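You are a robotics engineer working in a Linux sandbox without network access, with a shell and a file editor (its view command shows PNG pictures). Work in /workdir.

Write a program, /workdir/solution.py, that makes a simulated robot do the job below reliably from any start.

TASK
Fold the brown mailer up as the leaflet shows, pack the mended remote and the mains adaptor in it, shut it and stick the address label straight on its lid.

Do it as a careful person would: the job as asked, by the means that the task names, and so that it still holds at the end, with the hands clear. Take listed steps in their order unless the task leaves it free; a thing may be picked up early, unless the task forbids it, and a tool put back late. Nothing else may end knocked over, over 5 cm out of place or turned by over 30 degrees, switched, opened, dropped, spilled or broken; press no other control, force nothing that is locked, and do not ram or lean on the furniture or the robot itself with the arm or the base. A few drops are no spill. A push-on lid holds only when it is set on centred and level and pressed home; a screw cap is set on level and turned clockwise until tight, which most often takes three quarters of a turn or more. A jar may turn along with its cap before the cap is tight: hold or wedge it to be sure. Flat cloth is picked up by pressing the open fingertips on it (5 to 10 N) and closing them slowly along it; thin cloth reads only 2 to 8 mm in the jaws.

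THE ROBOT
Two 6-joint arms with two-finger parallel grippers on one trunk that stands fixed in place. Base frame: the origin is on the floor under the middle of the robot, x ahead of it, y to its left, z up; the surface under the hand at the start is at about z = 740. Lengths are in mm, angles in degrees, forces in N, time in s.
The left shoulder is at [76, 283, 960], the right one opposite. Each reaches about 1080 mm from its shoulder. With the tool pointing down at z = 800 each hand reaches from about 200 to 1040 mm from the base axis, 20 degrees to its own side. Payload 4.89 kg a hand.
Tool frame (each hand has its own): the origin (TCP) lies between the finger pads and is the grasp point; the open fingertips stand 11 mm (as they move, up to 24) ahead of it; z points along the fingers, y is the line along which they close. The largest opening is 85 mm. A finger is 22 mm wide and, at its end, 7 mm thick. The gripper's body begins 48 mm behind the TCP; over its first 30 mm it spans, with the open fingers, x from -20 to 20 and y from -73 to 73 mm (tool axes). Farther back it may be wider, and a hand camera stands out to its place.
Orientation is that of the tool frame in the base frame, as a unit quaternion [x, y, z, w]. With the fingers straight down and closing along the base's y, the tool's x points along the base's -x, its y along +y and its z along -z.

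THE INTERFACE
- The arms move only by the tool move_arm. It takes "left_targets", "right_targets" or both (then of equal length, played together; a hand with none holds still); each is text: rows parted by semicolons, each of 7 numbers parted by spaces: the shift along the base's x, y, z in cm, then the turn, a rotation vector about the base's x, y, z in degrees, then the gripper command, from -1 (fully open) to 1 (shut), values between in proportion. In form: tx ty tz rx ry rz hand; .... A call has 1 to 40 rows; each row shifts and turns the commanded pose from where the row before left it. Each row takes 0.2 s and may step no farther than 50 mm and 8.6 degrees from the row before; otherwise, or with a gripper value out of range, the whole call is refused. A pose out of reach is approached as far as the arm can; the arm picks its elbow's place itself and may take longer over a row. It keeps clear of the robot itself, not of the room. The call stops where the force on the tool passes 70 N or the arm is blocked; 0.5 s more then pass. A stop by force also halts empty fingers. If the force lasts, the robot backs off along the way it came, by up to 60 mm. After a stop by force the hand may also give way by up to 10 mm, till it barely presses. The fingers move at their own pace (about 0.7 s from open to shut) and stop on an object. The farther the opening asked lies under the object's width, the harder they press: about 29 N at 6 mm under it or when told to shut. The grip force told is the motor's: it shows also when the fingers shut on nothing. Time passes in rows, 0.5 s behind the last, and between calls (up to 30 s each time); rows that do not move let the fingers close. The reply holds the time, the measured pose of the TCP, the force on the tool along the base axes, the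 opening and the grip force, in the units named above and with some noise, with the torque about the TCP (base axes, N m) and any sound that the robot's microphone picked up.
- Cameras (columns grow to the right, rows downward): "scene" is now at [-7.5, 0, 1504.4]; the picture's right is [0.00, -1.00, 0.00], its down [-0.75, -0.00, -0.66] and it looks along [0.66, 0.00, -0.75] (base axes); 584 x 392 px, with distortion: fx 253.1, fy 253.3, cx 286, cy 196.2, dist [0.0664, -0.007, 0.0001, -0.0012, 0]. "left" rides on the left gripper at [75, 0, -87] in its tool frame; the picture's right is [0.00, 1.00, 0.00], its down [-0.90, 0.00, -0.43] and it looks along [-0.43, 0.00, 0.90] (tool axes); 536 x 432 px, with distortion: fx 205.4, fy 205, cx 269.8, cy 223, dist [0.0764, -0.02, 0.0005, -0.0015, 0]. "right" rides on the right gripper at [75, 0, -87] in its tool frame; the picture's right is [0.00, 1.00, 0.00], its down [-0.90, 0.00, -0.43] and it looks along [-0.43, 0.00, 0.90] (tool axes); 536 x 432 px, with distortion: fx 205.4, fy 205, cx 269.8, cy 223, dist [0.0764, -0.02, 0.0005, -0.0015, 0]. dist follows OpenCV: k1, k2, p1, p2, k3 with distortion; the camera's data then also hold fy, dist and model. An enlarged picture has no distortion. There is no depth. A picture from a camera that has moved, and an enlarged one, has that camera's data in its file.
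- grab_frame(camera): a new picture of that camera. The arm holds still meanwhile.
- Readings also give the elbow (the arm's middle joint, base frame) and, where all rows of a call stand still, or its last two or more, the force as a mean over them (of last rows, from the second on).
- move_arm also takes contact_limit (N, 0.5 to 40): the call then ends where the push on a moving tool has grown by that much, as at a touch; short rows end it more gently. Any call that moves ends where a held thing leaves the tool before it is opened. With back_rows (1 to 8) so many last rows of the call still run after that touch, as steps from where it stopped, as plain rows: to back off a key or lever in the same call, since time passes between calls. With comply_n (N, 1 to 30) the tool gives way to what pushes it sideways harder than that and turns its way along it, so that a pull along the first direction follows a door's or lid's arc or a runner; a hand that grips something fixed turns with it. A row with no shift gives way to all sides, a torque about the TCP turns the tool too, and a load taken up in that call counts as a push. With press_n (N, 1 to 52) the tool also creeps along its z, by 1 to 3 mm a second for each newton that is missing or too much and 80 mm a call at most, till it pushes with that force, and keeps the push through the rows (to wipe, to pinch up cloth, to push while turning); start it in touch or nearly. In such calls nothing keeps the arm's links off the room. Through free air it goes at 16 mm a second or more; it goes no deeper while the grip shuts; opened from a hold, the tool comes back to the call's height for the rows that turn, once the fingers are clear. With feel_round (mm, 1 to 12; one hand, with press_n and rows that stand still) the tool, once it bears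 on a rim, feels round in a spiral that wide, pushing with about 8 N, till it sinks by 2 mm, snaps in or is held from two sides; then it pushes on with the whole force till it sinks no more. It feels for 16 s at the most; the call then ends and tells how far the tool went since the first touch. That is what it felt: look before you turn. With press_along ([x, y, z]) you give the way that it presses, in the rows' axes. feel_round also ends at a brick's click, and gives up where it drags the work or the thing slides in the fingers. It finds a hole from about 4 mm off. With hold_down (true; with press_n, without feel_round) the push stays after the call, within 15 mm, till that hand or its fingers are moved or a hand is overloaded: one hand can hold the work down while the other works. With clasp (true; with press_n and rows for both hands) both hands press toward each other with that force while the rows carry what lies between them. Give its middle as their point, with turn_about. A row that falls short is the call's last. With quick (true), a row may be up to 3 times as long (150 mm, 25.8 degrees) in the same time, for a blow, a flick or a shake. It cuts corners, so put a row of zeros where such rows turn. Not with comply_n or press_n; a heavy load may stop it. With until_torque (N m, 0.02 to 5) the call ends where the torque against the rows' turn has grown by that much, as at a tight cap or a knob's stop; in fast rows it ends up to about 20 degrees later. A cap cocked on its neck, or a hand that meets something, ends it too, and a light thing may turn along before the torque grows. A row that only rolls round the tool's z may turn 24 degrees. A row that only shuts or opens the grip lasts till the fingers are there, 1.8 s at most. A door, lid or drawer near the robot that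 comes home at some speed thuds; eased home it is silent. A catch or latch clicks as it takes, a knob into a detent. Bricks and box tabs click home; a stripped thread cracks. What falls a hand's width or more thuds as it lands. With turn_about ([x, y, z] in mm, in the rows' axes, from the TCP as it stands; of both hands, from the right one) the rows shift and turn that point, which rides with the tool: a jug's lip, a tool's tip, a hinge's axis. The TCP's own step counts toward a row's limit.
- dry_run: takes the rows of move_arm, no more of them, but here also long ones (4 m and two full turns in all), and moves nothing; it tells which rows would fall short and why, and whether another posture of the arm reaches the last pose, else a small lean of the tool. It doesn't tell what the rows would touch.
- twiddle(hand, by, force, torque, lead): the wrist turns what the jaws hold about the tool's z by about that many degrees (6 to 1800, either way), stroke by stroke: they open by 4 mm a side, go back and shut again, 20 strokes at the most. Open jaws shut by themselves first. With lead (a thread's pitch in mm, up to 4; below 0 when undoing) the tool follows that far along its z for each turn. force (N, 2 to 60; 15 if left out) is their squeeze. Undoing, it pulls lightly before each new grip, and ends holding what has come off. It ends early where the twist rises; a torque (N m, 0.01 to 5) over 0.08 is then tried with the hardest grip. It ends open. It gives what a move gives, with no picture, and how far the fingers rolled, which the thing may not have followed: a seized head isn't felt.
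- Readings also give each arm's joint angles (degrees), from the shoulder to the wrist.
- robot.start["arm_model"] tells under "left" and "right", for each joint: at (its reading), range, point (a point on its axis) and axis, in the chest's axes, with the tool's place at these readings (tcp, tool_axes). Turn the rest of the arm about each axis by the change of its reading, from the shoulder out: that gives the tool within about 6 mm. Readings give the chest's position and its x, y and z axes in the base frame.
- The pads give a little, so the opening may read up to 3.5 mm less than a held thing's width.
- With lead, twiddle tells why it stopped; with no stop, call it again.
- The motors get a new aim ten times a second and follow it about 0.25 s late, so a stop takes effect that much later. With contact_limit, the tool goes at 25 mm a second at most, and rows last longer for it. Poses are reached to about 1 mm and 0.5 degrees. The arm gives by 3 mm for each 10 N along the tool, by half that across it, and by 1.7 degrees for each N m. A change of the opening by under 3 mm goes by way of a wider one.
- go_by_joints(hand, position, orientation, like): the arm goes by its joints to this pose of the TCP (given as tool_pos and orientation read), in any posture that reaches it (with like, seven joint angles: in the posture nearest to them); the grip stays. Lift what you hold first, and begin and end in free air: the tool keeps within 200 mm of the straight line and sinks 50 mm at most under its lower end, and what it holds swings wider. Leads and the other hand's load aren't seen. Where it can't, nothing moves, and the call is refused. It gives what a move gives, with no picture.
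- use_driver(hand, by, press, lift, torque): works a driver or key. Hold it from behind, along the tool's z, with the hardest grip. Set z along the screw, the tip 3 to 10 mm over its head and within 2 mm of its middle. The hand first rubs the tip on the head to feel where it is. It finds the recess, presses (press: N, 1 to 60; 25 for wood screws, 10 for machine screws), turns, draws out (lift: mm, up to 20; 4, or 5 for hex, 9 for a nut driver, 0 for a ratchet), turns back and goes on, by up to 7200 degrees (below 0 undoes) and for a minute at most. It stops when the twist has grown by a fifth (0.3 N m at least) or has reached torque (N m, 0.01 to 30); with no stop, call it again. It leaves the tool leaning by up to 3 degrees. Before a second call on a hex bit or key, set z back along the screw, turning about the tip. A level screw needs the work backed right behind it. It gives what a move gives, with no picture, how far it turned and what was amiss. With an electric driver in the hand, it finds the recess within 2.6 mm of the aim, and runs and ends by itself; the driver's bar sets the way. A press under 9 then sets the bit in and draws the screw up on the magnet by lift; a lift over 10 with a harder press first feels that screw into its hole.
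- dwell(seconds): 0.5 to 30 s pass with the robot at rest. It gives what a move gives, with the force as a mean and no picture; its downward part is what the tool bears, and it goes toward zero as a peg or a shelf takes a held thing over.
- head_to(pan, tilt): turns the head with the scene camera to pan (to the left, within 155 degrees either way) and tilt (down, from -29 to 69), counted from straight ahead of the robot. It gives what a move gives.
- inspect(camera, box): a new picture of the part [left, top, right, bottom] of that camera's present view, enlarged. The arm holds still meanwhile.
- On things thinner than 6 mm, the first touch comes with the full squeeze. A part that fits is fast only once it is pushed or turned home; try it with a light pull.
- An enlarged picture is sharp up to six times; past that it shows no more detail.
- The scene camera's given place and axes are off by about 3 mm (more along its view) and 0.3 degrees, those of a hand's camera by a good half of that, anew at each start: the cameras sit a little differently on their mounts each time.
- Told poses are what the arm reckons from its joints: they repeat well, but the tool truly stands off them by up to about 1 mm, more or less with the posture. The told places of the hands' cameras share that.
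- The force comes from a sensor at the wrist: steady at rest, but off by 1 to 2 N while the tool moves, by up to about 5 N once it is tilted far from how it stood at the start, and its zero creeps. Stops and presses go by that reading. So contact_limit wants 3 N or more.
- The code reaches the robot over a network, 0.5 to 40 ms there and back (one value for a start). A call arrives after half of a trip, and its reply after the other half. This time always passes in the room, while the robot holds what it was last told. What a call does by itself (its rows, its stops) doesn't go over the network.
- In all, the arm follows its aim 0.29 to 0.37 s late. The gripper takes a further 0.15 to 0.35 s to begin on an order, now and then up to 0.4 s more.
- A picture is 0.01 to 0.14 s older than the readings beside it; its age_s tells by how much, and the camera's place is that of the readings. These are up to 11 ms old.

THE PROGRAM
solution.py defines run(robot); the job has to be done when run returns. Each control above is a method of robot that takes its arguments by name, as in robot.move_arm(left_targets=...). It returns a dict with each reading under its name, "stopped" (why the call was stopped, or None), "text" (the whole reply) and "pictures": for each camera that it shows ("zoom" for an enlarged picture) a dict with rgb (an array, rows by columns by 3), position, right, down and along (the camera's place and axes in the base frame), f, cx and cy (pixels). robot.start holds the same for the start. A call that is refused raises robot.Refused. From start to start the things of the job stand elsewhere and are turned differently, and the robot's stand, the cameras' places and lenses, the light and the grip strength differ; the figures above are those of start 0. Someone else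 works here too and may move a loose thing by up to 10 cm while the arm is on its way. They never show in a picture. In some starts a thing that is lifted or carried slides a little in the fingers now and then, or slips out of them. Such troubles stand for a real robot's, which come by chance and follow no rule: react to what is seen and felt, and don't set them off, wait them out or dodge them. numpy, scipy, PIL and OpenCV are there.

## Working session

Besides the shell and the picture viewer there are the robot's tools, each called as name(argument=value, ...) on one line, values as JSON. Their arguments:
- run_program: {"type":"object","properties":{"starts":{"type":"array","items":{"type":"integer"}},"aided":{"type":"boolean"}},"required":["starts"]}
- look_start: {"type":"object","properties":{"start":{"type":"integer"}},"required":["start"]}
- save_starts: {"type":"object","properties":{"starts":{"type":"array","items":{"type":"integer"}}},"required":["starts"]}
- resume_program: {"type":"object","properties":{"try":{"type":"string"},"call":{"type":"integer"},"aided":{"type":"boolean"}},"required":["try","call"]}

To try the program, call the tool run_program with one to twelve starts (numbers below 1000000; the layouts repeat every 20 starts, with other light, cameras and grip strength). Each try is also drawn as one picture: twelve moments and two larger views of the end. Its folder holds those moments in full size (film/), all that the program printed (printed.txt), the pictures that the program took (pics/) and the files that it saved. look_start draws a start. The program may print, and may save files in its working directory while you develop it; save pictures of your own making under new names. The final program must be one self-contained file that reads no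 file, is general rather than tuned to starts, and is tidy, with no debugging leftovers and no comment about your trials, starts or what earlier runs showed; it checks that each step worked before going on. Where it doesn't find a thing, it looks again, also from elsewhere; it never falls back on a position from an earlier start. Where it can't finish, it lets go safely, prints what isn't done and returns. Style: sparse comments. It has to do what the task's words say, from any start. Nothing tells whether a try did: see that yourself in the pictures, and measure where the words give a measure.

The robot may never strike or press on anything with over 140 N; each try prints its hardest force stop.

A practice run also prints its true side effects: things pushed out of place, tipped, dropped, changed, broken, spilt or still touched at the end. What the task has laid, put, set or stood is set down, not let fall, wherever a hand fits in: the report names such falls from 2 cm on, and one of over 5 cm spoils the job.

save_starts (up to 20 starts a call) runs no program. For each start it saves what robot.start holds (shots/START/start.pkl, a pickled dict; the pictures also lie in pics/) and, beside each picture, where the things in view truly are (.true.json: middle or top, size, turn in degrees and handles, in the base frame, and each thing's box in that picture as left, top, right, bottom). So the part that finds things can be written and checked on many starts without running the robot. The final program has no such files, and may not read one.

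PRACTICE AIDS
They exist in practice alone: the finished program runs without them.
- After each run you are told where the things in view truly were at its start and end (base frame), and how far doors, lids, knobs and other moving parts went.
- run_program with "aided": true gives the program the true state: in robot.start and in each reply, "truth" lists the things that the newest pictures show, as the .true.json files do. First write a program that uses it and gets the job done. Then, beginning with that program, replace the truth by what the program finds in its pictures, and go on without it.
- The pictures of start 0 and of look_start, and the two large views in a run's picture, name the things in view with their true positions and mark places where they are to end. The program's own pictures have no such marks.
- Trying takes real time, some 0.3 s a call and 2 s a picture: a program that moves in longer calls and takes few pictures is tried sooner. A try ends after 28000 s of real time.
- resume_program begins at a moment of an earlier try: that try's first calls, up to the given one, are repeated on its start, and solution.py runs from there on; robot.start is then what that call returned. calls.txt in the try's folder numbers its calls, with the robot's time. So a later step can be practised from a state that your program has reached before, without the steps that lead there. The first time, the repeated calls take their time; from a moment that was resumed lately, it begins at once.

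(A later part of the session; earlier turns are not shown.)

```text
truly, at the end (base frame, mm): brown mailer middle [566.0, 38.0, 741.0], turned -89.0 degrees; address label middle [568.0, 22.0, 806.0], turned -89.0 degrees; brown mailer left wall top middle [565.0, 136.0, 807.0], turned to 85.5 degrees (shut 90.0, open 0.0); brown mailer right wall top middle [567.0, -59.0, 807.0], turned to 84.5 degrees (shut 90.0, open 0.0); brown mailer left lid wing middle [565.0, 126.0, 780.0], turned to 94.0 degrees (shut 90.0, open 0.0); brown mailer right lid wing middle [568.0, -51.0, 780.0], turned to 90.2 degrees (shut 90.0, open 0.0); brown mailer lid middle [566.0, 38.0, 804.0], turned to 91.2 degrees (shut 90.0, open 0.0); brown mailer left inner wall middle [565.0, 132.0, 775.0], turned to 93.8 degrees (shut 90.0, open 0.0); brown mailer left outer wall middle [565.0, 139.0, 774.0], turned to 89.6 degrees (shut 90.0, open 0.0); brown mailer right inner wall middle [567.0, -56.0, 775.0], turned to 94.8 degrees (shut 90.0, open 0.0); brown mailer right outer wall middle [567.0, -63.0, 774.0], turned to 89.6 degrees (shut 90.0, open 0.0); brown mailer left front ear middle [529.0, 135.0, 775.0], turned to 89.5 degrees (shut 90.0, open 0.0); brown mailer right front ear middle [531.0, -60.0, 775.0], turned to 89.5 degrees (shut 90.0, open 0.0); brown mailer back wall middle [624.0, 39.0, 774.0], turned to 91.1 degrees (shut 90.0, open 0.0); brown mailer tuck flap middle [509.0, 37.0, 773.0], turned to 88.3 degrees (shut 90.0, open 0.0); brown mailer front wall middle [504.0, 37.0, 774.0], turned to 84.7 degrees (shut 90.0, open 0.0)
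truly, parts that move: brown mailer right back ear turns from 90 (shut) to 0 (open) degrees: 0 at the start, -54.4 to 149.7 on the way, 89.5 at the end; brown mailer right lid wing turns from 90 (shut) to 0 (open) degrees: 0 at the start, 0 to 159.6 on the way, 90.2 at the end; brown mailer right wall top turns from 90 (shut) to 0 (open) degrees: 0 at the start, -0.1 to 86.2 on the way, 84.5 at the end; brown mailer right inner wall turns from 90 (shut) to 0 (open) degrees: 0 at the start, -0.1 to 120.8 on the way, 94.8 at the end; brown mailer right outer wall turns from 90 (shut) to 0 (open) degrees: -0 at the start, -0 to 90.4 on the way, 89.6 at the end; brown mailer left inner wall turns from 90 (shut) to 0 (open) degrees: 0 at the start, -0.1 to 110.8 on the way, 93.8 at the end; brown mailer back wall turns from 90 (shut) to 0 (open) degrees: -0 at the start, -0.1 to 153.8 on the way, 91.1 at the end; brown mailer left wall top turns from 90 (shut) to 0 (open) degrees: 0 at the start, 0 to 93.4 on the way, 85.5 at the end

start 81: the program ran to its end; ended at 376 s after 194 calls; force stops 6, the hardest at 70 N; side effects: none; picture: runs/076_start81/film.png
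truly, at the start (base frame, mm): brown mailer middle [626.0, 85.0, 741.0], turned -51.0 degrees; mended remote middle [556.0, 398.0, 748.0], turned -31.0 degrees; brown mailer inside top [629.0, 87.0, 743.0], turned -51.0 degrees; mains adaptor middle [365.0, 296.0, 751.0], turned -59.0 degrees; address label middle [869.0, -36.0, 815.0], turned -62.0 degrees; brown mailer left inner wall middle [497.0, 244.0, 741.0], turned to 0.0 degrees (shut 90.0, open 0.0); brown mailer left wall top middle [519.0, 217.0, 741.0], turned to 0.0 degrees (shut 90.0, open 0.0); brown mailer front wall middle [555.0, 27.0, 741.0], turned to 0.0 degrees (shut 90.0, open 0.0); brown mailer right front ear middle [634.0, -68.0, 741.0], turned to -0.0 degrees (shut 90.0, open 0.0); brown mailer left back ear middle [618.0, 238.0, 741.0], turned to 0.0 degrees (shut 90.0, open 0.0); brown mailer left outer wall middle [542.0, 189.0, 741.0], turned to -0.0 degrees (shut 90.0, open 0.0); brown mailer right outer wall middle [710.0, -19.0, 741.0], turned to -0.0 degrees (shut 90.0, open 0.0); brown mailer right wall top middle [732.0, -47.0, 741.0], turned to 0.0 degrees (shut 90.0, open 0.0); brown mailer left lid wing middle [696.0, 288.0, 741.0], turned to 0.0 degrees (shut 90.0, open 0.0); brown mailer left front ear middle [478.0, 124.0, 741.0], turned to -0.0 degrees (shut 90.0, open 0.0); brown mailer right inner wall middle [755.0, -74.0, 741.0], turned to 0.0 degrees (shut 90.0, open 0.0)
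truly, at the end (base frame, mm): brown mailer middle [539.0, 217.0, 742.0], turned -79.0 degrees; mended remote middle [579.0, 544.0, 748.0], turned -90.0 degrees; brown mailer inside top [543.0, 218.0, 743.0], turned -79.0 degrees; mains adaptor middle [302.0, 247.0, 751.0], turned 45.0 degrees; address label middle [869.0, -36.0, 815.0], turned -62.0 degrees; brown mailer left inner wall middle [502.0, 418.0, 742.0], turned to 0.2 degrees (shut 90.0, open 0.0); brown mailer right outer wall middle [564.0, 86.0, 741.0], turned to -0.0 degrees (shut 90.0, open 0.0); brown mailer right wall top middle [571.0, 51.0, 742.0], turned to 1.2 degrees (shut 90.0, open 0.0); brown mailer left wall top middle [508.0, 384.0, 742.0], turned to -0.2 degrees (shut 90.0, open 0.0); brown mailer right inner wall middle [577.0, 16.0, 742.0], turned to 0.1 degrees (shut 90.0, open 0.0); brown mailer left outer wall middle [515.0, 349.0, 742.0], turned to 0.0 degrees (shut 90.0, open 0.0); brown mailer right front ear middle [473.0, 79.0, 742.0], turned to 0.5 degrees (shut 90.0, open 0.0); brown mailer right back ear middle [651.0, 112.0, 742.0], turned to 0.3 degrees (shut 90.0, open 0.0); brown mailer left back ear middle [605.0, 355.0, 742.0], turned to 0.1 degrees (shut 90.0, open 0.0); brown mailer left front ear middle [428.0, 322.0, 742.0], turned to 0.5 degrees (shut 90.0, open 0.0); brown mailer front wall middle [450.0, 201.0, 742.0], turned to 0.1 degrees (shut 90.0, open 0.0)
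truly, parts that move: brown mailer left inner wall turns from 90 (shut) to 0 (open) degrees: 0 at the start, 0 to 0.3 on the way, 0.2 at the end; brown mailer left wall top turns from 90 (shut) to 0 (open) degrees: 0 at the start, -0.2 to 0 on the way, -0.2 at the end; brown mailer front wall turns from 90 (shut) to 0 (open) degrees: 0 at the start, 0 to 0.1 on the way, 0.1 at the end; brown mailer right front ear turns from 90 (shut) to 0 (open) degrees: -0 at the start, -0 to 0.5 on the way, 0.5 at the end; brown mailer left back ear turns from 90 (shut) to 0 (open) degrees: 0 at the start, 0 to 0.1 on the way, 0.1 at the end; brown mailer left outer wall turns from 90 (shut) to 0 (open) degrees: -0 at the start, -0.1 to 0.3 on the way, 0 at the end; brown mailer right outer wall turns from 90 (shut) to 0 (open) degrees: -0 at the start, -0.2 to -0 on the way, -0 at the end; brown mailer right wall top turns from 90 (shut) to 0 (open) degrees: 0 at the start, -0.7 to 1.4 on the way, 1.2 at the end

start 85: the program ran to its end; ended at 1149 s after 588 calls; force stops 0; side effects: none; picture: runs/076_start85/film.png
truly, at the start (base frame, mm): brown mailer middle [558.0, 63.0, 741.0], turned -50.0 degrees; mended remote middle [373.0, 256.0, 748.0], turned -43.0 degrees; brown mailer inside top [561.0, 66.0, 743.0], turned -50.0 degrees; mains adaptor middle [519.0, 354.0, 751.0], turned -106.0 degrees; address label middle [874.0, -185.0, 815.0], turned -24.0 degrees; brown mailer right front ear middle [568.0, -90.0, 741.0], turned to -0.0 degrees (shut 90.0, open 0.0); brown mailer right outer wall middle [644.0, -39.0, 741.0], turned to -0.0 degrees (shut 90.0, open 0.0); brown mailer front wall middle [488.0, 5.0, 741.0], turned to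 0.0 degrees (shut 90.0, open 0.0); brown mailer right wall top middle [667.0, -67.0, 741.0], turned to 0.0 degrees (shut 90.0, open 0.0); brown mailer left lid wing middle [625.0, 267.0, 741.0], turned to 0.0 degrees (shut 90.0, open 0.0); brown mailer right inner wall middle [689.0, -94.0, 741.0], turned to 0.0 degrees (shut 90.0, open 0.0); brown mailer left back ear middle [548.0, 216.0, 741.0], turned to 0.0 degrees (shut 90.0, open 0.0); brown mailer right back ear middle [707.0, 26.0, 741.0], turned to 0.0 degrees (shut 90.0, open 0.0); brown mailer left inner wall middle [427.0, 220.0, 741.0], turned to 0.0 degrees (shut 90.0, open 0.0); brown mailer back wall middle [628.0, 122.0, 741.0], turned to -0.0 degrees (shut 90.0, open 0.0); brown mailer left wall top middle [449.0, 193.0, 741.0], turned to 0.0 degrees (shut 90.0, open 0.0)
truly, at the end (base frame, mm): address label middle [579.0, 21.0, 806.0], turned -105.0 degrees; brown mailer left wall top middle [607.0, 133.0, 807.0], turned to 86.4 degrees (shut 90.0, open 0.0); brown mailer lid middle [581.0, 39.0, 804.0], turned to 91.3 degrees (shut 90.0, open 0.0); brown mailer left front ear middle [573.0, 142.0, 775.0], turned to 89.5 degrees (shut 90.0, open 0.0); brown mailer front wall middle [522.0, 55.0, 774.0], turned to 85.7 degrees (shut 90.0, open 0.0); brown mailer tuck flap middle [527.0, 54.0, 773.0], turned to 88.2 degrees (shut 90.0, open 0.0); brown mailer left inner wall middle [606.0, 130.0, 775.0], turned to 93.0 degrees (shut 90.0, open 0.0); brown mailer right wall top middle [556.0, -55.0, 807.0], turned to 80.2 degrees (shut 90.0, open 0.0); brown mailer left outer wall middle [607.0, 137.0, 774.0], turned to 89.6 degrees (shut 90.0, open 0.0); brown mailer back wall middle [637.0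, 24.0, 774.0], turned to 91.0 degrees (shut 90.0, open 0.0); brown mailer right lid wing middle [558.0, -48.0, 780.0], turned to 89.1 degrees (shut 90.0, open 0.0); brown mailer right inner wall middle [556.0, -52.0, 776.0], turned to 99.1 degrees (shut 90.0, open 0.0); brown mailer right outer wall middle [555.0, -59.0, 774.0], turned to 89.6 degrees (shut 90.0, open 0.0); brown mailer right front ear middle [522.0, -46.0, 775.0], turned to 89.5 degrees (shut 90.0, open 0.0); label feeder middle [889.0, -152.0, 777.0], turned -24.0 degrees; leaflet middle [1068.0, -13.0, 882.0], turned -49.0 degrees
truly, parts that move: brown mailer right front ear turns from 90 (shut) to 0 (open) degrees: -0 at the start, -21.4 to 150.3 on the way, 89.5 at the end; brown mailer right outer wall turns from 90 (shut) to 0 (open) degrees: -0 at the start, -0.1 to 90.1 on the way, 89.6 at the end; brown mailer front wall turns from 90 (shut) to 0 (open) degrees: 0 at the start, 0 to 144.2 on the way, 85.7 at the end; brown mailer right wall top turns from 90 (shut) to 0 (open) degrees: 0 at the start, 0 to 81.3 on the way, 80.2 at the end; brown mailer left lid wing turns from 90 (shut) to 0 (open) degrees: 0 at the start, 0 to 159.8 on the way, 94.1 at the end; brown mailer right inner wall turns from 90 (shut) to 0 (open) degrees: 0 at the start, -0.1 to 111.6 on the way, 99.1 at the end; brown mailer left back ear turns from 90 (shut) to 0 (open) degrees: 0 at the start, -54.4 to 150.4 on the way, 89.5 at the end; brown mailer right back ear turns from 90 (shut) to 0 (open) degrees: 0 at the start, -54.4 to 150 on the way, 89.5 at the end

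start 86: the program ran to its end; ended at 1185 s after 637 calls; force stops 0; side effects: none; picture: runs/076_start86/film.png
truly, at the start (base frame, mm): brown mailer middle [600.0, -42.0, 741.0], turned -60.0 degrees; mended remote middle [404.0, 143.0, 748.0], turned 122.0 degrees; brown mailer inside top [604.0, -40.0, 743.0], turned -60.0 degrees; mains adaptor middle [584.0, 263.0, 751.0], turned 78.0 degrees; address label middle [891.0, -183.0, 815.0], turned -51.0 degrees; brown mailer right front ear middle [585.0, -195.0, 741.0], turned to -0.0 degrees (shut 90.0, open 0.0); brown mailer front wall middle [522.0, -88.0, 741.0], turned to 0.0 degrees (shut 90.0, open 0.0); brown mailer left lid wing middle [701.0, 147.0, 741.0], turned to 0.0 degrees (shut 90.0, open 0.0); brown mailer right outer wall middle [668.0, -158.0, 741.0], turned to 0.0 degrees (shut 90.0, open 0.0); brown mailer left back ear middle [616.0, 110.0, 741.0], turned to 0.0 degrees (shut 90.0, open 0.0); brown mailer right wall top middle [686.0, -189.0, 741.0], turned to 0.0 degrees (shut 90.0, open 0.0); brown mailer left inner wall middle [498.0, 135.0, 741.0], turned to -0.0 degrees (shut 90.0, open 0.0); brown mailer right inner wall middle [703.0, -219.0, 741.0], turned to 0.0 degrees (shut 90.0, open 0.0); brown mailer left wall top middle [515.0, 104.0, 741.0], turned to -0.0 degrees (shut 90.0, open 0.0); brown mailer left outer wall middle [533.0, 73.0, 741.0], turned to -0.0 degrees (shut 90.0, open 0.0); brown mailer left front ear middle [460.0, 19.0, 741.0], turned to -0.0 degrees (shut 90.0, open 0.0)
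truly, at the end (base frame, mm): brown mailer middle [548.0, 2.0, 741.0], turned -76.0 degrees; address label middle [556.0, -17.0, 806.0], turned -76.0 degrees; brown mailer left wall top middle [525.0, 97.0, 807.0], turned to 83.0 degrees (shut 90.0, open 0.0); brown mailer right wall top middle [571.0, -93.0, 807.0], turned to 80.2 degrees (shut 90.0, open 0.0); brown mailer lid middle [548.0, 2.0, 804.0], turned to 91.2 degrees (shut 90.0, open 0.0); brown mailer left front ear middle [490.0, 89.0, 775.0], turned to 89.5 degrees (shut 90.0, open 0.0); brown mailer left inner wall middle [526.0, 93.0, 775.0], turned to 96.3 degrees (shut 90.0, open 0.0); brown mailer left outer wall middle [524.0, 100.0, 774.0], turned to 89.6 degrees (shut 90.0, open 0.0); brown mailer right lid wing middle [570.0, -85.0, 780.0], turned to 89.7 degrees (shut 90.0, open 0.0); brown mailer right inner wall middle [570.0, -89.0, 776.0], turned to 99.1 degrees (shut 90.0, open 0.0); brown mailer right outer wall middle [572.0, -96.0, 774.0], turned to 89.7 degrees (shut 90.0, open 0.0); brown mailer front wall middle [488.0, -12.0, 774.0], turned to 85.2 degrees (shut 90.0, open 0.0); brown mailer tuck flap middle [493.0, -11.0, 773.0], turned to 88.3 degrees (shut 90.0, open 0.0); brown mailer back wall middle [605.0, 16.0, 774.0], turned to 91.1 degrees (shut 90.0, open 0.0); brown mailer right front ear middle [537.0, -101.0, 775.0], turned to 89.5 degrees (shut 90.0, open 0.0); label feeder middle [920.0, -160.0, 777.0], turned -51.0 degrees
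truly, parts that move: brown mailer right front ear turns from 90 (shut) to 0 (open) degrees: -0 at the start, -22.3 to 149.9 on the way, 89.5 at the end; brown mailer front wall turns from 90 (shut) to 0 (open) degrees: 0 at the start, 0 to 144.5 on the way, 85.2 at the end; brown mailer left lid wing turns from 90 (shut) to 0 (open) degrees: 0 at the start, 0 to 160 on the way, 94 at the end; brown mailer right outer wall turns from 90 (shut) to 0 (open) degrees: 0 at the start, -0.1 to 89.9 on the way, 89.7 at the end; brown mailer left back ear turns from 90 (shut) to 0 (open) degrees: 0 at the start, -54.8 to 150.9 on the way, 89.5 at the end; brown mailer right wall top turns from 90 (shut) to 0 (open) degrees: 0 at the start, 0 to 89.8 on the way, 80.2 at the end; brown mailer left inner wall turns from 90 (shut) to 0 (open) degrees: -0 at the start, -0 to 109.9 on the way, 96.3 at the end; brown mailer right inner wall turns from 90 (shut) to 0 (open) degrees: 0 at the start, -0.1 to 110.1 on the way, 99.1 at the end

start 90: the program ran to its end; ended at 1248 s after 672 calls; force stops 0; side effects: none; picture: runs/076_start90/film.png
truly, at the start (base frame, mm): brown mailer middle [554.0, 16.0, 741.0], turned -70.0 degrees; mended remote middle [372.0, 117.0, 748.0], turned 158.0 degrees; brown mailer inside top [558.0, 18.0, 743.0], turned -70.0 degrees; mains adaptor middle [628.0, 246.0, 751.0], turned 155.0 degrees; address label middle [910.0, -223.0, 815.0], turned -34.0 degrees; brown mailer left lid wing middle [686.0, 186.0, 741.0], turned to 0.0 degrees (shut 90.0, open 0.0); brown mailer left back ear middle [596.0, 164.0, 741.0], turned to 0.0 degrees (shut 90.0, open 0.0); brown mailer right inner wall middle [624.0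, -176.0, 741.0], turned to 0.0 degrees (shut 90.0, open 0.0); brown mailer tuck flap middle [805.0, 109.0, 741.0], turned to -0.0 degrees (shut 90.0, open 0.0); brown mailer right wall top middle [612.0, -143.0, 741.0], turned to 0.0 degrees (shut 90.0, open 0.0); brown mailer lid middle [724.0, 79.0, 741.0], turned to -0.0 degrees (shut 90.0, open 0.0); brown mailer right outer wall middle [600.0, -109.0, 741.0], turned to -0.0 degrees (shut 90.0, open 0.0); brown mailer right back ear middle [681.0, -69.0, 741.0], turned to 0.0 degrees (shut 90.0, open 0.0); brown mailer left inner wall middle [483.0, 208.0, 741.0], turned to 0.0 degrees (shut 90.0, open 0.0); label feeder middle [931.0, -193.0, 777.0], turned -34.0 degrees; brown mailer left wall top middle [495.0, 175.0, 741.0], turned to 0.0 degrees (shut 90.0, open 0.0)
truly, at the end (base frame, mm): brown mailer middle [543.0, 6.0, 741.0], turned -74.0 degrees; address label middle [551.0, -13.0, 806.0], turned -75.0 degrees; brown mailer left wall top middle [516.0, 100.0, 807.0], turned to 86.1 degrees (shut 90.0, open 0.0); brown mailer right wall top middle [570.0, -88.0, 807.0], turned to 82.6 degrees (shut 90.0, open 0.0); brown mailer lid middle [544.0, 6.0, 804.0], turned to 91.8 degrees (shut 90.0, open 0.0); brown mailer left front ear middle [482.0, 90.0, 775.0], turned to 89.5 degrees (shut 90.0, open 0.0); brown mailer left inner wall middle [517.0, 96.0, 775.0], turned to 93.3 degrees (shut 90.0, open 0.0); brown mailer left outer wall middle [516.0, 103.0, 774.0], turned to 89.6 degrees (shut 90.0, open 0.0); brown mailer right lid wing middle [569.0, -80.0, 780.0], turned to 90.0 degrees (shut 90.0, open 0.0); brown mailer right inner wall middle [569.0, -84.0, 775.0], turned to 96.7 degrees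 (shut 90.0, open 0.0); brown mailer right outer wall middle [571.0, -91.0, 774.0], turned to 89.6 degrees (shut 90.0, open 0.0); brown mailer front wall middle [484.0, -11.0, 774.0], turned to 84.7 degrees (shut 90.0, open 0.0); brown mailer tuck flap middle [489.0, -10.0, 773.0], turned to 87.6 degrees (shut 90.0, open 0.0); brown mailer back wall middle [600.0, 22.0, 774.0], turned to 90.5 degrees (shut 90.0, open 0.0); brown mailer right front ear middle [536.0, -98.0, 775.0], turned to 89.5 degrees (shut 90.0, open 0.0); label feeder middle [931.0, -193.0, 777.0], turned -34.0 degrees
truly, parts that move: brown mailer left lid wing turns from 90 (shut) to 0 (open) degrees: 0 at the start, 0 to 160.7 on the way, 94.3 at the end; brown mailer left back ear turns from 90 (shut) to 0 (open) degrees: 0 at the start, -52.8 to 149.5 on the way, 89.5 at the end; brown mailer right inner wall turns from 90 (shut) to 0 (open) degrees: 0 at the start, 0 to 110.3 on the way, 96.7 at the end; brown mailer tuck flap turns from 90 (shut) to 0 (open) degrees: -0 at the start, -0 to 94.8 on the way, 87.6 at the end; brown mailer right wall top turns from 90 (shut) to 0 (open) degrees: 0 at the start, 0 to 90.1 on the way, 82.6 at the end; brown mailer lid turns from 90 (shut) to 0 (open) degrees: -0 at the start, -105.3 to 95.5 on the way, 91.8 at the end; brown mailer right outer wall turns from 90 (shut) to 0 (open) degrees: -0 at the start, -0 to 90.3 on the way, 89.6 at the end; brown mailer right back ear turns from 90 (shut) to 0 (open) degrees: 0 at the start, -52.8 to 149.8 on the way, 89.5 at the end

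start 94: the program ran to its end; ended at 1164 s after 647 calls; force stops 0; side effects: none; picture: runs/076_start94/film.png
truly, at the start (base frame, mm): brown mailer middle [559.0, 15.0, 741.0], turned -54.0 degrees; mended remote middle [369.0, 228.0, 748.0], turned -43.0 degrees; brown mailer inside top [562.0, 18.0, 743.0], turned -54.0 degrees; mains adaptor middle [545.0, 285.0, 751.0], turned -20.0 degrees; address label middle [869.0, -258.0, 815.0], turned -34.0 degrees; brown mailer left lid wing middle [640.0, 214.0, 741.0], turned to 0.0 degrees (shut 90.0, open 0.0); brown mailer left back ear middle [560.0, 168.0, 741.0], turned to 0.0 degrees (shut 90.0, open 0.0); brown mailer left inner wall middle [439.0, 181.0, 741.0], turned to 0.0 degrees (shut 90.0, open 0.0); brown mailer left wall top middle [460.0, 153.0, 741.0], turned to 0.0 degrees (shut 90.0, open 0.0); brown mailer left outer wall middle [481.0, 124.0, 741.0], turned to -0.0 degrees (shut 90.0, open 0.0); brown mailer lid middle [706.0, 121.0, 741.0], turned to -0.0 degrees (shut 90.0, open 0.0); brown mailer right front ear middle [558.0, -138.0, 741.0], turned to -0.0 degrees (shut 90.0, open 0.0); brown mailer tuck flap middle [776.0, 172.0, 741.0], turned to -0.0 degrees (shut 90.0, open 0.0); brown mailer back wall middle [633.0, 69.0, 741.0], turned to -0.0 degrees (shut 90.0, open 0.0); brown mailer right wall top middle [658.0, -122.0, 741.0], turned to 0.0 degrees (shut 90.0, open 0.0); brown mailer right outer wall middle [637.0, -93.0, 741.0], turned to -0.0 degrees (shut 90.0, open 0.0)
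truly, at the end (base frame, mm): address label middle [574.0, 26.0, 806.0], turned -106.0 degrees; brown mailer left wall top middle [601.0, 141.0, 807.0], turned to 85.5 degrees (shut 90.0, open 0.0); brown mailer lid middle [577.0, 46.0, 804.0], turned to 91.2 degrees (shut 90.0, open 0.0); brown mailer left front ear middle [567.0, 149.0, 775.0], turned to 89.5 degrees (shut 90.0, open 0.0); brown mailer front wall middle [517.0, 61.0, 774.0], turned to 85.5 degrees (shut 90.0, open 0.0); brown mailer left inner wall middle [600.0, 137.0, 775.0], turned to 93.8 degrees (shut 90.0, open 0.0); brown mailer tuck flap middle [522.0, 60.0, 773.0], turned to 88.3 degrees (shut 90.0, open 0.0); brown mailer right wall top middle [553.0, -49.0, 807.0], turned to 84.1 degrees (shut 90.0, open 0.0); brown mailer left outer wall middle [602.0, 144.0, 774.0], turned to 89.6 degrees (shut 90.0, open 0.0); brown mailer back wall middle [633.0, 32.0, 774.0], turned to 91.1 degrees (shut 90.0, open 0.0); brown mailer right lid wing middle [555.0, -41.0, 780.0], turned to 89.6 degrees (shut 90.0, open 0.0); brown mailer right inner wall middle [554.0, -45.0, 775.0], turned to 95.3 degrees (shut 90.0, open 0.0); brown mailer right outer wall middle [552.0, -52.0, 774.0], turned to 89.6 degrees (shut 90.0, open 0.0); brown mailer right front ear middle [519.0, -40.0, 775.0], turned to 89.5 degrees (shut 90.0, open 0.0); label feeder middle [889.0, -227.0, 777.0], turned -34.0 degrees
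truly, parts that move: brown mailer left lid wing turns from 90 (shut) to 0 (open) degrees: 0 at the start, 0 to 158.6 on the way, 92.9 at the end; brown mailer left back ear turns from 90 (shut) to 0 (open) degrees: 0 at the start, -63 to 150.8 on the way, 89.5 at the end; brown mailer left inner wall turns from 90 (shut) to 0 (open) degrees: 0 at the start, 0 to 110.4 on the way, 93.8 at the end; brown mailer left wall top turns from 90 (shut) to 0 (open) degrees: 0 at the start, -0.3 to 93.1 on the way, 85.5 at the end; brown mailer left outer wall turns from 90 (shut) to 0 (open) degrees: -0 at the start, -0.1 to 90 on the way, 89.6 at the end; brown mailer lid turns from 90 (shut) to 0 (open) degrees: -0 at the start, -110.1 to 91.2 on the way, 91.2 at the end; brown mailer right front ear turns from 90 (shut) to 0 (open) degrees: -0 at the start, -19.2 to 150.1 on the way, 89.5 at the end; brown mailer tuck flap turns from 90 (shut) to 0 (open) degrees: -0 at the start, -0 to 102.1 on the way, 88.3 at the end

start 98: the program ran to its end; ended at 1250 s after 671 calls; force stops 2, the hardest at 70 N; side effects: none; picture: runs/076_start98/film.png
truly, at the start (base frame, mm): brown mailer middle [618.0, 110.0, 741.0], turned -149.0 degrees; mended remote middle [401.0, 235.0, 748.0], turned -52.0 degrees; brown mailer inside top [620.0, 107.0, 743.0], turned -149.0 degrees; mains adaptor middle [593.0, 347.0, 751.0], turned -45.0 degrees; address label middle [817.0, -290.0, 815.0], turned -76.0 degrees; brown mailer right lid wing middle [613.0, -104.0, 741.0], turned to 0.0 degrees (shut 90.0, open 0.0); brown mailer lid middle [711.0, -45.0, 741.0], turned to -0.0 degrees (shut 90.0, open 0.0); brown mailer right back ear middle [558.0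, -30.0, 741.0], turned to 0.0 degrees (shut 90.0, open 0.0); brown mailer tuck flap middle [755.0, -120.0, 741.0], turned to -0.0 degrees (shut 90.0, open 0.0); brown mailer back wall middle [665.0, 32.0, 741.0], turned to -0.0 degrees (shut 90.0, open 0.0); brown mailer right outer wall middle [503.0, 42.0, 741.0], turned to -0.0 degrees (shut 90.0, open 0.0); brown mailer left lid wing middle [808.0, 12.0, 741.0], turned to 0.0 degrees (shut 90.0, open 0.0); brown mailer right wall top middle [472.0, 24.0, 741.0], turned to -0.0 degrees (shut 90.0, open 0.0); brown mailer right inner wall middle [442.0, 6.0, 741.0], turned to -0.0 degrees (shut 90.0, open 0.0); brown mailer left back ear middle [770.0, 96.0, 741.0], turned to 0.0 degrees (shut 90.0, open 0.0); brown mailer left front ear middle [678.0, 251.0, 741.0], turned to -0.0 degrees (shut 90.0, open 0.0)
truly, at the end (base frame, mm): brown mailer middle [523.0, 84.0, 741.0], turned -80.0 degrees; address label middle [530.0, 63.0, 806.0], turned -79.0 degrees; brown mailer left wall top middle [505.0, 180.0, 807.0], turned to 84.1 degrees (shut 90.0, open 0.0); brown mailer right wall top middle [540.0, -12.0, 807.0], turned to 85.3 degrees (shut 90.0, open 0.0); brown mailer lid middle [523.0, 84.0, 804.0], turned to 91.2 degrees (shut 90.0, open 0.0); brown mailer left front ear middle [470.0, 173.0, 775.0], turned to 89.5 degrees (shut 90.0, open 0.0); brown mailer left inner wall middle [506.0, 176.0, 775.0], turned to 95.2 degrees (shut 90.0, open 0.0); brown mailer left outer wall middle [505.0, 183.0, 774.0], turned to 89.6 degrees (shut 90.0, open 0.0); brown mailer right lid wing middle [540.0, -4.0, 780.0], turned to 90.1 degrees (shut 90.0, open 0.0); brown mailer right inner wall middle [540.0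, -9.0, 775.0], turned to 94.0 degrees (shut 90.0, open 0.0); brown mailer right outer wall middle [541.0, -16.0, 774.0], turned to 89.6 degrees (shut 90.0, open 0.0); brown mailer front wall middle [462.0, 73.0, 774.0], turned to 84.8 degrees (shut 90.0, open 0.0); brown mailer tuck flap middle [467.0, 74.0, 773.0], turned to 88.3 degrees (shut 90.0, open 0.0); brown mailer back wall middle [580.0, 94.0, 774.0], turned to 91.1 degrees (shut 90.0, open 0.0); brown mailer right front ear middle [505.0, -19.0, 775.0], turned to 89.5 degrees (shut 90.0, open 0.0); label feeder middle [853.0, -282.0, 777.0], turned -76.0 degrees
truly, parts that move: brown mailer right lid wing turns from 90 (shut) to 0 (open) degrees: 0 at the start, 0 to 160.2 on the way, 90.1 at the end; brown mailer lid turns from 90 (shut) to 0 (open) degrees: -0 at the start, -105.9 to 91.2 on the way, 91.2 at the end; brown mailer right back ear turns from 90 (shut) to 0 (open) degrees: 0 at the start, -53 to 150.3 on the way, 89.5 at the end; brown mailer tuck flap turns from 90 (shut) to 0 (open) degrees: -0 at the start, -0 to 105.8 on the way, 88.3 at the end; brown mailer back wall turns from 90 (shut) to 0 (open) degrees: -0 at the start, -0.2 to 153.4 on the way, 91.1 at the end; brown mailer right outer wall turns from 90 (shut) to 0 (open) degrees: -0 at the start, -0.1 to 90.4 on the way, 89.6 at the end; brown mailer left lid wing turns from 90 (shut) to 0 (open) degrees: 0 at the start, 0 to 160.2 on the way, 94 at the end; brown mailer right wall top turns from 90 (shut) to 0 (open) degrees: -0 at the start, -0 to 86.6 on the way, 85.3 at the end
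```

```bash
cd /workdir; for s in 83 81; do echo "--- $s"; cut -c1-200 runs/076_start$s/log.txt; done; for s in 89 92 93 80 84 85 86 90 94 98; do echo "--- $s"; grep -E 'PRINT|!|Trace|Error|JUMP|^tow|^slide' runs/076_start$s/log.txt | cut -c1-150; done
```

```text
--- 83
 !#15 survey/survey/travel left hand out of reach, approached as far as the a: row 9 (row 9: the arm would meet the other arm; short by 18.0 mm and 4.0 degrees)
 !#15 survey/survey/travel right hand out of reach, approached as far as the : row 9 (row 9: the arm would meet the other arm; short by 11.0 mm and 2.0 degrees)
PRINT #15 Stopped: an arm could not get there. Not done: crease the right wing, crease the left wing, crease the tuck flap, raise the back wall, raise the front wall, lock the right side, lock the lef
--- 81
survey/survey #11 t10 [-2.5 1.5]-1.5>[0.3 0.4]-0.3 0.97/1031
survey r[0.5 3.4]-0.5 a[2.7 -0.9]-0.6 l[1.3 -0.1]+0.1 mounts [2.1 1. 0. -0. 0.3 -0.5] [1. -0.1 0.8 -0. 0.2 -0.4]
 refit #15 remote g65 [1. 1.6]-0.6 0.98/132
 refit #18 remote g65 [0.8 0.9]-0.6 1.00/97
 refit #25 remote g42 [1.2 1.]+0.1 0.96/54
parked #33 remote [1.5 0.1]+0.0
 refit #37 adaptor g67 [-1.4 0.1]-0.3 0.99/94
 refit #41 adaptor g67 [-1.8 -1.3]-0.8 0.91/69
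 refit #46 adaptor g44 [-1.7 1.8]+1.0 0.94/31
parked #54 adaptor [0.1 2.]+0.0
 !STOP #67 drag/drag/slide stopped in row 3 (left hand): the force on the tool passed its limit at 70 N (the readings are from after the 
PRINT #67 Trying again to crease the right wing: a hand ran into something.
 !STOP #87 drag/drag/slide stopped in row 2 (left hand): the force on the tool passed its limit at 70 N (the readings are from after the 
PRINT #87 Trying again to crease the right wing: a hand ran into something.
overview/<genexpr> #94 t174 [-28.6 7.3]-2.4>[-18.8 0.7]-0.6 0.45/507
slide #121 by [-164.6 8.7]-52 left [36.3 28.5]+33.5
 !STOP #133 drag/drag/slide stopped in row 2 (left hand): the force on the tool passed its limit at 70 N (the readings are from after the 
PRINT #133 Trying again to crease the right wing: a hand ran into something.
 !STOP #153 drag/drag/slide stopped in row 2 (left hand): the force on the tool passed its limit at 70 N (the readings are from after the 
PRINT #153 Trying again to crease the right wing: a hand ran into something.
 !STOP #172 drag/drag/slide stopped in row 2 (left hand): the force on the tool passed its limit at 70 N (the readings are from after the 
PRINT #172 Trying again to crease the right wing: a hand ran into something.
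 !STOP #192 drag/drag/slide stopped in row 2 (left hand): the force on the tool passed its limit at 70 N (the readings are from after the 
PRINT #192 Trying again to crease the right wing: a hand ran into something.
PRINT #192 Stopped: it did not work in six tries. Not done: crease the right wing, crease the left wing, crease the tuck flap, raise the back wall, raise the front wall, lock the right side, lock the 
--- 89
slide #78 by [-29.6 -45.7]+12 left [12.3 14.5]-4.5
slide #100 by [-11.1 -15.4]+4 left [-2.5 -2.5]+0.7
tow #213 by [-71.9 150.2]-71 left [-3.1 -1.5]+0.2
 !STOP #272 raise_front/fold_over stopped in row 5 (right hand): the force on the tool passed its limit at 70 N (the readings are from after the
tow/fix #287 t548 [0.7 0.5]+0.2>[0.7 -0.7]+0.1 0.62/32 SUBST?
tow #298 by [-10.9 44.2]+32 left [1. -0.8]-0.0
tow #464 by [-62.2 -119.3]-50 left [-1.1 -1.4]-0.0
 !HEARD #511 pack/travel thud
PRINT #516 Trying again to pack the adaptor: the adaptor slipped out.
 JUMP #545 let_go/grip/see mains adaptor [407.0, -238.0, 764.0]->[407.0, -237.0, 754.0] yaw -61.0->-60.0
--- 92
slide #77 by [2.9 -49.1]+6 left [2.3 0.2]-0.4
tow #199 by [-56.2 217.4]-80 left [-2.1 -3.2]+0.5
tow #282 by [13.4 52.9]+20 left [-0.7 -1.3]+0.3
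tow #445 by [7.4 -78.5]-41 left [-1.3 1.3]+0.2
--- 93
slide #76 by [-17.6 39.7]-1 left [-1.6 7.2]-0.1
tow #196 by [-91. 114.]-40 left [2.5 0.3]+0.4
tow/fix #268 t534 [1.6 -0.9]-0.5>[1.8 -1.7]-1.0 1.00/25
tow #279 by [43.9 84.2]-10 left [0.3 -0.7]-0.2
tow #452 by [-10.7 -86.4]-40 left [0.9 2.2]+0.4
 JUMP #512 let_go/grip/see mains adaptor [443.0, -209.0, 765.0]->[442.0, -207.0, 754.0] yaw 120.0->120.0
--- 80
slide #57 by [27.4 -35.]+15 left [-2.5 0.9]-1.2
 JUMP #449 let_go/grip/see mains adaptor [555.0, 42.0, 764.0]->[553.0, 42.0, 754.0] yaw 179.0->179.0
--- 84
 JUMP #16 pick/settle/see mended remote [547.0, 298.0, 748.0]->[577.0, 301.0, 748.0] yaw -6.0->-9.0
PRINT #24 Trying again to crease the right wing: the remote is not where it was.
slide #100 by [10.2 -45.]+18 left [-2.4 -3.8]+1.2
 JUMP #477 let_go/grip/see mains adaptor [546.0, 40.0, 765.0]->[545.0, 40.0, 754.0] yaw 0.0->1.0
--- 85
slide #79 by [-45.7 -19.7]-25 left [5.3 -2.]+1.6
tow #438 by [57.1 47.7]-31 left [0.6 3.1]+0.1
 JUMP #462 let_go/grip/see mains adaptor [568.0, 46.0, 764.0]->[567.0, 46.0, 754.0] yaw -15.0->-14.0
--- 86
slide #59 by [-63. -40.5]-35 left [16.6 26.]+15.0
slide #85 by [-22.8 -20.8]-15 left [9.8 8.]+7.0
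slide #107 by [-10.7 -6.8]-7 left [1.3 3.5]+1.9
tow #318 by [-12.1 5.1]+19 left [0.1 -1.1]-0.3
 JUMP #513 let_go/grip/see mains adaptor [533.0, -3.0, 763.0]->[532.0, -3.0, 754.0] yaw 14.0->14.0
--- 90
 !HEARD #48 park/park/travel thud
PRINT #53 Trying again to crease the right wing: the adaptor slipped out.
slide #106 by [8.8 -29.9]-24 left [11.6 -0.3]+2.4
slide #127 by [-11.5 0.7]-2 left [2.2 1.]+0.4
tow/fix #304 t573 [0.8 1.3]+0.2>[0.6 3.6]+1.2 0.83/29 SUBST?
tow #316 by [-12.2 9.]+20 left [0.9 -2.5]+0.3
 !HEARD #507 pack/travel/rise thud
PRINT #514 Trying again to pack the adaptor: the adaptor slipped out.
 JUMP #544 let_go/grip/see mains adaptor [525.0, -1.0, 764.0]->[524.0, -1.0, 754.0] yaw 17.0->17.0
--- 94
slide #79 by [-75.6 6.3]-21 left [27.2 9.7]+6.9
slide #101 by [-28.2 -6.3]-7 left [7.3 2.2]+2.1
slide #120 by [-7.4 -1.9]-2 left [1.2 0.8]+0.1
tow #466 by [41.6 38.9]-29 left [1. 0.4]+0.5
 JUMP #521 let_go/grip/see mains adaptor [562.0, 50.0, 763.0]->[561.0, 50.0, 754.0] yaw 166.0->166.0
--- 98
 !STOP #73 drag/drag/slide stopped in row 2 (left hand): the force on the tool passed its limit at 70 N (the readings are from after the 
PRINT #73 Trying again to crease the right wing: a hand ran into something.
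 !STOP #95 drag/drag/slide stopped in row 3 (left hand): the force on the tool passed its limit at 70 N (the readings are from after the 
PRINT #95 Trying again to crease the right wing: a hand ran into something.
slide #129 by [63.9 -38.6]+51 left [-11.1 39.5]-31.8
slide #156 by [30.2 -27.7]+32 left [-6.3 9.]-8.8
slide #180 by [7.6 -8.]+9 left [-6.2 1.4]-2.2
 JUMP #545 let_go/grip/see mains adaptor [503.0, 81.0, 764.0]->[501.0, 80.0, 754.0] yaw -171.0->-167.0
```

```bash
cd /workdir; grep -E '^#(6[0-7]|8[2-7]|10[5-9]|11[0-7]|12[89]|13[0-3]) ' runs/076_start81/detail.txt | cut -c1-190; echo; grep -E '^#(6[6-9]|7[0-3]|9[0-5]) ' runs/076_start98/detail.txt | cut -c1-190; echo; cut -c1-200 runs/076_start83/detail.txt | head -20
```

```text
#60 t117 drag/slide/settle l[-203.9 -2.6 9.7] F[1 -1 0] g0.0 box[1.4 0.7]-0.4 
#61 t118 drag/slide/settle l[-203.8 0.7 10.6] F[1 0 0] g0.0 box[1.4 0.7]-0.4 
#62 t122 drag/slide/settle r[132.3 -0.7 11.7] F[-1 0 -1] g0.0 box[1.4 0.7]-0.4 
#63 t123 drag/slide/settle r[133. 0.5 10.6] F[-1 0 0] g0.0 box[1.4 0.7]-0.4 
#64 t124 drag/drag/slide l[-204.2 0.7 4.5] F[1 -1 5] g0.0 r[132.8 0.1 4.4] F[-2 -1 4] g0.0 box[1.4 0.7]-0.4 
#65 t125 drag/drag/slide l[-204.1 0.6 4.] F[-1 -3 21] g0.0 r[132.9 0.1 4.] F[-2 -3 16] g0.0 box[1.4 0.7]-0.4 
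#66 t126 drag/drag/slide l[-204.1 0.6 4.] F[-1 -4 24] g0.0 r[132.9 0.1 3.9] F[-3 -4 22] g0.0 box[1.4 0.7]-0.4 
#67 t126 drag/drag/slide l[-206.1 2.8 4.9] F[0 0 4] g0.0 r[131.5 1.7 4.7] F[-3 1 3] g0.0 box[1.3 2.2]-0.4 STOP row 3 (left hand): the force on the tool passed its limit a 
#82 t162 drag/slide/settle r[133.5 0.6 10.7] F[-1 0 0] g0.0 box[1.2 0.9]-0.4 
#83 t163 drag/drag/slide l[-204.3 -0.3 2.8] F[0 0 0] g0.0 r[133.2 0.4 2.8] F[-1 0 0] g0.0 box[1.2 0.9]-0.4 
#84 t164 drag/drag/slide l[-204.3 -0.3 2.4] F[-4 -4 18] g0.0 r[133.2 0.6 2.3] F[-1 -3 13] g0.0 box[1.2 0.9]-0.4 
#85 t165 drag/drag/slide l[-204.3 -0.3 2.3] F[-5 -5 26] g0.0 r[133.2 0.4 2.4] F[-1 -6 21] g0.0 box[1.2 0.9]-0.4 
#86 t167 drag/drag/slide l[-246.9 15.6 2.4] F[10 -5 26] g0.0 r[91.9 1.7 2.4] F[10 1 22] g0.0 box[-28.6 7.3]-2.4 
#87 t168 drag/drag/slide l[-247.8 16.8 2.7] F[1 0 3] g0.0 r[91.2 2.3 2.7] F[-1 0 1] g0.0 box[-28.6 7.3]-2.4 STOP row 2 (left hand): the force on the tool passed its limit a 
#105 t209 drag/drag/slide l[-0.2 -91.5 2.8] F[-6 -1 24] g0.0 r[204. 1.1 2.3] F[-1 -5 21] g0.0 box[1.4 2.]-0.5 
#106 t211 drag/drag/slide l[-41.9 -87.5 2.6] F[7 -2 26] g0.0 r[167.6 -3. 2.6] F[11 1 26] g0.0 box[-23.4 5.9]-1.5 
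#107 t213 drag/drag/slide l[-87.3 -84.5 2.1] F[12 -2 30] g0.0 r[125.2 -9.3 2.4] F[12 2 25] g0.0 box[-53. 8.4]-3.5 
#108 t215 drag/drag/slide l[-134. -81.3 2.4] F[11 -2 31] g0.0 r[81.9 -16.1 2.5] F[15 3 30] g0.0 box[-82.4 9.6]-5.5 
#109 t216 drag/drag/slide l[-182.7 -77.9 2.4] F[10 -2 31] g0.0 r[36.4 -23.5 2.4] F[14 3 27] g0.0 box[-114.7 11.7]-7.5 
#110 t218 drag/drag/slide l[-187.9 -77.7 2.4] F[8 -5 30] g0.0 r[32.1 -28.8 2.3] F[9 14 28] g0.0 box[-116.7 10.8]-9.5 
#111 t219 drag/drag/slide l[-192.4 -77.3 2.5] F[8 -6 31] g0.0 r[29.2 -38.8 2.3] F[6 13 29] g0.0 box[-117.8 7.8]-11.5 
#112 t220 drag/drag/slide l[-196.8 -76.2 2.5] F[6 -6 31] g0.0 r[26.3 -47.8 2.3] F[8 14 29] g0.0 box[-118.2 5.6]-13.5 
#113 t221 drag/drag/slide l[-201. -74.6 2.4] F[7 -8 30] g0.0 r[23.2 -56.7 2.4] F[9 14 30] g0.0 box[-117.2 3.6]-15.5 
#114 t222 drag/drag/slide l[-205.2 -73.2 2.3] F[4 -7 30] g0.0 r[19.3 -65.8 2.3] F[10 14 29] g0.0 box[-118.4 2.]-17.5 
#115 t224 drag/drag/slide l[-45.2 -101.2 7.1] F[0 1 0] g0.0 r[167.3 -28.3 7.9] F[-1 0 0] g0.0 box[16.1 -4.3]-0.3 
#116 t225 overview/travel/rise l[-44.4 -101.3 89.6] F[0 1 -1] g0.0 r[167.3 -28.7 89.6] F[0 0 0] g0.0 box[16.1 -4.3]-0.3 
#128 t240 drag/slide/settle r[204. 0.7 10.8] F[-1 0 0] g0.0 box[0.7 0.5]-0.4 
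#129 t240 drag/drag/slide l[-203.6 -0.2 4.8] F[1 -1 7] g0.0 r[203.8 1. 5.] F[-1 -1 4] g0.0 box[0.7 0.5]-0.4 
#130 t241 drag/drag/slide l[-203.6 -0.1 4.5] F[2 -3 17] g0.0 r[203.8 1. 4.6] F[-1 -4 17] g0.0 box[0.7 0.5]-0.4 
#131 t242 drag/drag/slide l[-203.6 -0.2 4.4] F[2 -3 23] g0.0 r[203.8 1. 4.5] F[-1 -6 24] g0.0 box[0.7 0.5]-0.4 
#132 t243 drag/drag/slide l[-207.2 9.2 4.4] F[2 -11 26] g0.0 r[202.1 -4.7 4.5] F[4 10 24] g0.0 box[-0.9 2.1]-1.4 
#133 t244 drag/drag/slide l[-210. 18.4 5.1] F[1 -1 5] g0.0 r[199.3 -12.3 5.3] F[0 -1 4] g0.0 box[-2.5 3.7]-3.4 STOP row 2 (left hand): the force on the tool passed its limit a 

#66 t123 drag/drag/slide l[-133.3 -0.2 4.8] F[5 -6 24] g0.0 r[132.5 -0. 4.8] F[2 2 15] g0.0 box[0.4 0.8]+0.4 
#67 t124 drag/drag/slide l[-130.7 -5.4 4.5] F[-3 8 24] g0.0 r[136. 5.4 4.8] F[-5 -7 16] g0.0 box[2.2 -0.2]+2.4 
#68 t125 drag/drag/slide l[-126.4 -14. 4.3] F[-7 9 26] g0.0 r[140.1 11.4 4.6] F[-2 -7 19] g0.0 box[6.1 -1.4]+4.4 
#69 t126 drag/drag/slide l[-120.9 -22.6 4.4] F[-8 10 28] g0.0 r[144.1 18.5 4.8] F[-2 -7 21] g0.0 box[10.1 -2.6]+7.4 
#70 t127 drag/drag/slide l[-114.8 -31.4 4.2] F[-8 9 29] g0.0 r[147.4 25.6 4.7] F[-2 -8 21] g0.0 box[14. -3.8]+10.4 
#71 t128 drag/drag/slide l[-108.1 -40.7 4.2] F[-9 10 30] g0.0 r[150.4 32.1 4.8] F[-2 -8 21] g0.0 box[18. -4.9]+13.4 
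#72 t129 drag/drag/slide l[-100.6 -49.3 4.5] F[-10 10 30] g0.0 r[153.5 38.9 4.7] F[0 -8 21] g0.0 box[23.3 -5.8]+16.4 
#73 t130 drag/drag/slide l[-98.7 -52.1 5.1] F[1 -2 5] g0.0 r[153.9 40.6 5.5] F[2 1 3] g0.0 box[24.1 -6.3]+17.4 STOP row 2 (left hand): the force on the tool passed its limit a 
#90 t174 drag/drag/slide l[-204.6 -0.1 2.6] F[1 0 2] g0.0 r[0.6 -91.5 4.3] F[0 1 0] g0.0 box[1.1 1.3]+0.5 
#91 t174 drag/drag/slide l[-204.6 -0.1 2.3] F[3 -4 15] g0.0 r[0.7 -91.5 2.4] F[5 0 8] g0.0 box[1.1 1.3]+0.5 
#92 t175 drag/drag/slide l[-204.6 -0. 2.1] F[4 -6 24] g0.0 r[0.7 -91.5 2.3] F[7 0 14] g0.0 box[1.1 1.3]+0.5 
#93 t176 drag/drag/slide l[-200.1 -10.9 2.3] F[-5 9 22] g0.0 r[8.1 -93.2 2.4] F[-6 0 15] g0.0 box[3.8 -0.2]+1.5 
#94 t178 drag/drag/slide l[-195.3 -23.8 2.2] F[-3 11 28] g0.0 r[17.8 -95. 2.4] F[-8 1 19] g0.0 box[6.5 -3.2]+3.5 
#95 t179 drag/drag/slide l[-192.1 -34. 2.9] F[1 -2 3] g0.0 r[24.7 -96.6 2.7] F[1 1 1] g0.0 box[8.6 -4.]+4.5 STOP row 3 (left hand): the force on the tool passed its limit a 

#1 t2 survey/survey/rise l[467.8 -78.3 1060.3] F[0 1 -1] g85.0 r[433. -533.5 1060.1] F[0 0 0] g85.0 box[406. -357.]-128.0 
 dry #2 survey/travel/can left hand would fall short: row 9 (row 9: the arm would meet the other arm; short by 18.0 mm and 4.0 degrees; 
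 dry #3 survey/travel/can left hand would fall short: row 9 (row 9: the arm would meet the other arm; short by 18.0 mm and 4.0 degrees; 
 dry #4 survey/travel/can left hand would fall short: row 11 (row 11: joint 3 at its end (1 is at the shoulder); short by 36.0 mm and 8.
 dry #5 survey/travel/can left hand would fall short: row 9 (row 9: the arm would meet the other arm; short by 13.0 mm and 3.0 degrees; 
 dry #6 survey/travel/can left hand would fall short: row 11 (row 11: joint 3 at its end (1 is at the shoulder); short by 36.0 mm and 8.
 dry #7 survey/travel/can left hand would fall short: row 18 (row 18: the arm would meet the other arm; short by 20.0 mm and 5.0 degrees
 dry #8 survey/travel/can left hand would fall short: row 10 (row 10: the arm would meet the other arm; short by 18.0 mm and 4.0 degrees
 dry #9 survey/travel/can left hand would fall short: row 12 (row 12: the arm would meet the other arm; short by 16.0 mm and 4.0 degrees
 dry #10 survey/travel/can left hand would fall short: row 10 (row 10: the arm would meet the other arm; short by 18.0 mm and 4.0 degrees
 dry #11 survey/travel/can left hand would fall short: row 18 (row 18: the arm would meet the other arm; short by 20.0 mm and 5.0 degrees
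 dry #12 survey/travel/can left hand would fall short: row 10 (row 10: the arm would meet the other arm; short by 18.0 mm and 4.0 degrees
 dry #13 survey/travel/can left hand would fall short: row 12 (row 12: the arm would meet the other arm; short by 16.0 mm and 4.0 degrees
 dry #14 survey/travel/can left hand would fall short: row 10 (row 10: the arm would meet the other arm; short by 18.0 mm and 4.0 degrees
#15 t5 survey/survey/travel l[337.3 -280.9 1093.7] F[0 0 0] g26.1 r[709.4 -441.4 1090.7] F[0 0 0] g26.4 box[406. -357.]-128.0 
** !#15 survey/survey/travel left hand out of reach, approached as far as the a: row 9 (row 9: the arm would meet the other arm; short by 18.0 mm and 4.0 degrees)
** !#15 survey/survey/travel right hand out of reach, approached as far as the : row 9 (row 9: the arm would meet the other arm; short by 11.0 mm and 2.0 degrees)
** PRINT #15 Stopped: an arm could not get there. Not done: crease the right wing, crease the left wing, crease the tuck flap, raise the back wall, raise the front wall, lock the right side, lock the 
```

```bash
cd /workdir; grep -E '^#(4[4-9]|50[2-8]) ' runs/076_start90/detail.txt | cut -c1-190; grep -E '^#(50[5-9]|51[01]) ' runs/076_start89/detail.txt | cut -c1-190; grep -E 'refit|recover|PRINT' runs/076_start84/log.txt | head -12
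```

```text
#45 t93 park/park/pick l[-188.1 148.6 41.2] F[0 0 -2] g44.0 box[0.2 0.7]-0.3 load[-2.2 0.2 20.9] tilt0 
#46 t94 park/travel/rise l[-188.3 148.4 102.1] F[0 0 -2] g44.0 box[0.2 0.7]-0.3 load[-1.7 0.8 20.8] tilt0 
#48 t96 park/park/travel l[-251.9 188.6 99.6] F[0 0 0] g0.0 r[369.9 -257.1 320.2] F[0 0 0] g0.0 box[0.2 0.7]-0.3 load[28.1 -8.5 112.6] tilt0 STOP row 2 (left hand): the held thing left the t
#49 t96 park/park/travel l[-252. 188.6 99.6] F[0 0 0] g0.0 r[369.3 -258.2 320.] F[0 0 0] g0.0 box[0.2 0.7]-0.3 load[28.2 -8.6 112.6] tilt0 
#502 t962 pack/pick/settle l[-268.2 184.3 16.] F[0 -1 0] g67.2 box[0.1 0.3]-0.5 
#503 t964 pack/pick/grip l[-268.2 184.3 11.2] F[-1 -1 0] g44.0 box[0.1 0.3]-0.5 
#504 t966 pick/refit/refit box[0.1 0.3]-0.5 
#506 t967 pack/pick l[-268.6 184.1 40.6] F[0 -2 -2] g44.0 box[0.1 0.3]-0.5 load[-1.9 0.7 21.3] tilt0 
#507 t970 pack/travel/rise l[-268.5 184.2 189.5] F[0 -2 -1] g0.0 box[0.1 0.3]-0.5 load[-1.3 0.7 202.5] tilt0 STOP row 4 (left hand): the held thing left the tool; the comman thud
#508 t971 pack/travel/rise l[-268.5 184.2 189.5] F[0 -2 -1] g0.0 box[0.1 0.3]-0.5 load[-1.3 0.7 202.5] tilt0 
#505 t994 pack/pick/grip r[319.6 278.8 10.9] F[0 0 0] g43.9 box[0.1 1.9]-0.1 
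#506 t995 pick/refit/refit box[0.1 1.9]-0.1 
#508 t997 pack/pick r[319.4 278.7 41.7] F[0 1 -2] g43.9 box[0.1 1.9]-0.1 load[1.4 -0.2 21.4] tilt0 
#509 t999 pack/travel/rise r[319.5 278.9 191.9] F[0 0 -2] g43.9 box[0.1 1.9]-0.1 load[1.4 -0.4 21.6] tilt0 
#511 t1002 pack/travel l[-279.9 -467.3 313.7] F[0 0 0] g0.0 r[220.4 187.2 189.9] F[0 0 0] g0.0 box[0.1 1.9]-0.1 load[-64.2 14. 200.7] tilt0 STOP row 11 (right hand): the held thing left the 
 refit #15 remote g66 [1.1 -2.1]-0.2 0.97/140
 refit #19 remote g66 [24.3 -2.]-3.2 0.16/101
PRINT #24 Trying again to crease the right wing: the remote is not where it was.
 refit #33 remote g66 [1.1 -1.4]+0.1 0.99/134
 refit #37 remote g66 [1.2 -1.8]+0.1 0.98/94
 refit #42 remote g42 [0.7 -2.1]-0.1 0.96/52
 refit #55 adaptor g67 [0.4 -3.6]-0.3 0.97/98
 refit #59 adaptor g67 [0.4 -2.6]-0.6 1.00/69
 refit #65 adaptor g44 [-0.1 -2.6]+0.4 0.97/35
 refit #427 remote g65 [1.7 0.1]-0.4 0.96/140
 refit #430 remote g65 [2.1 -0.1]-0.5 0.96/94
 refit #436 remote g42 [2.3 -1.1]+0.2 0.96/52
```

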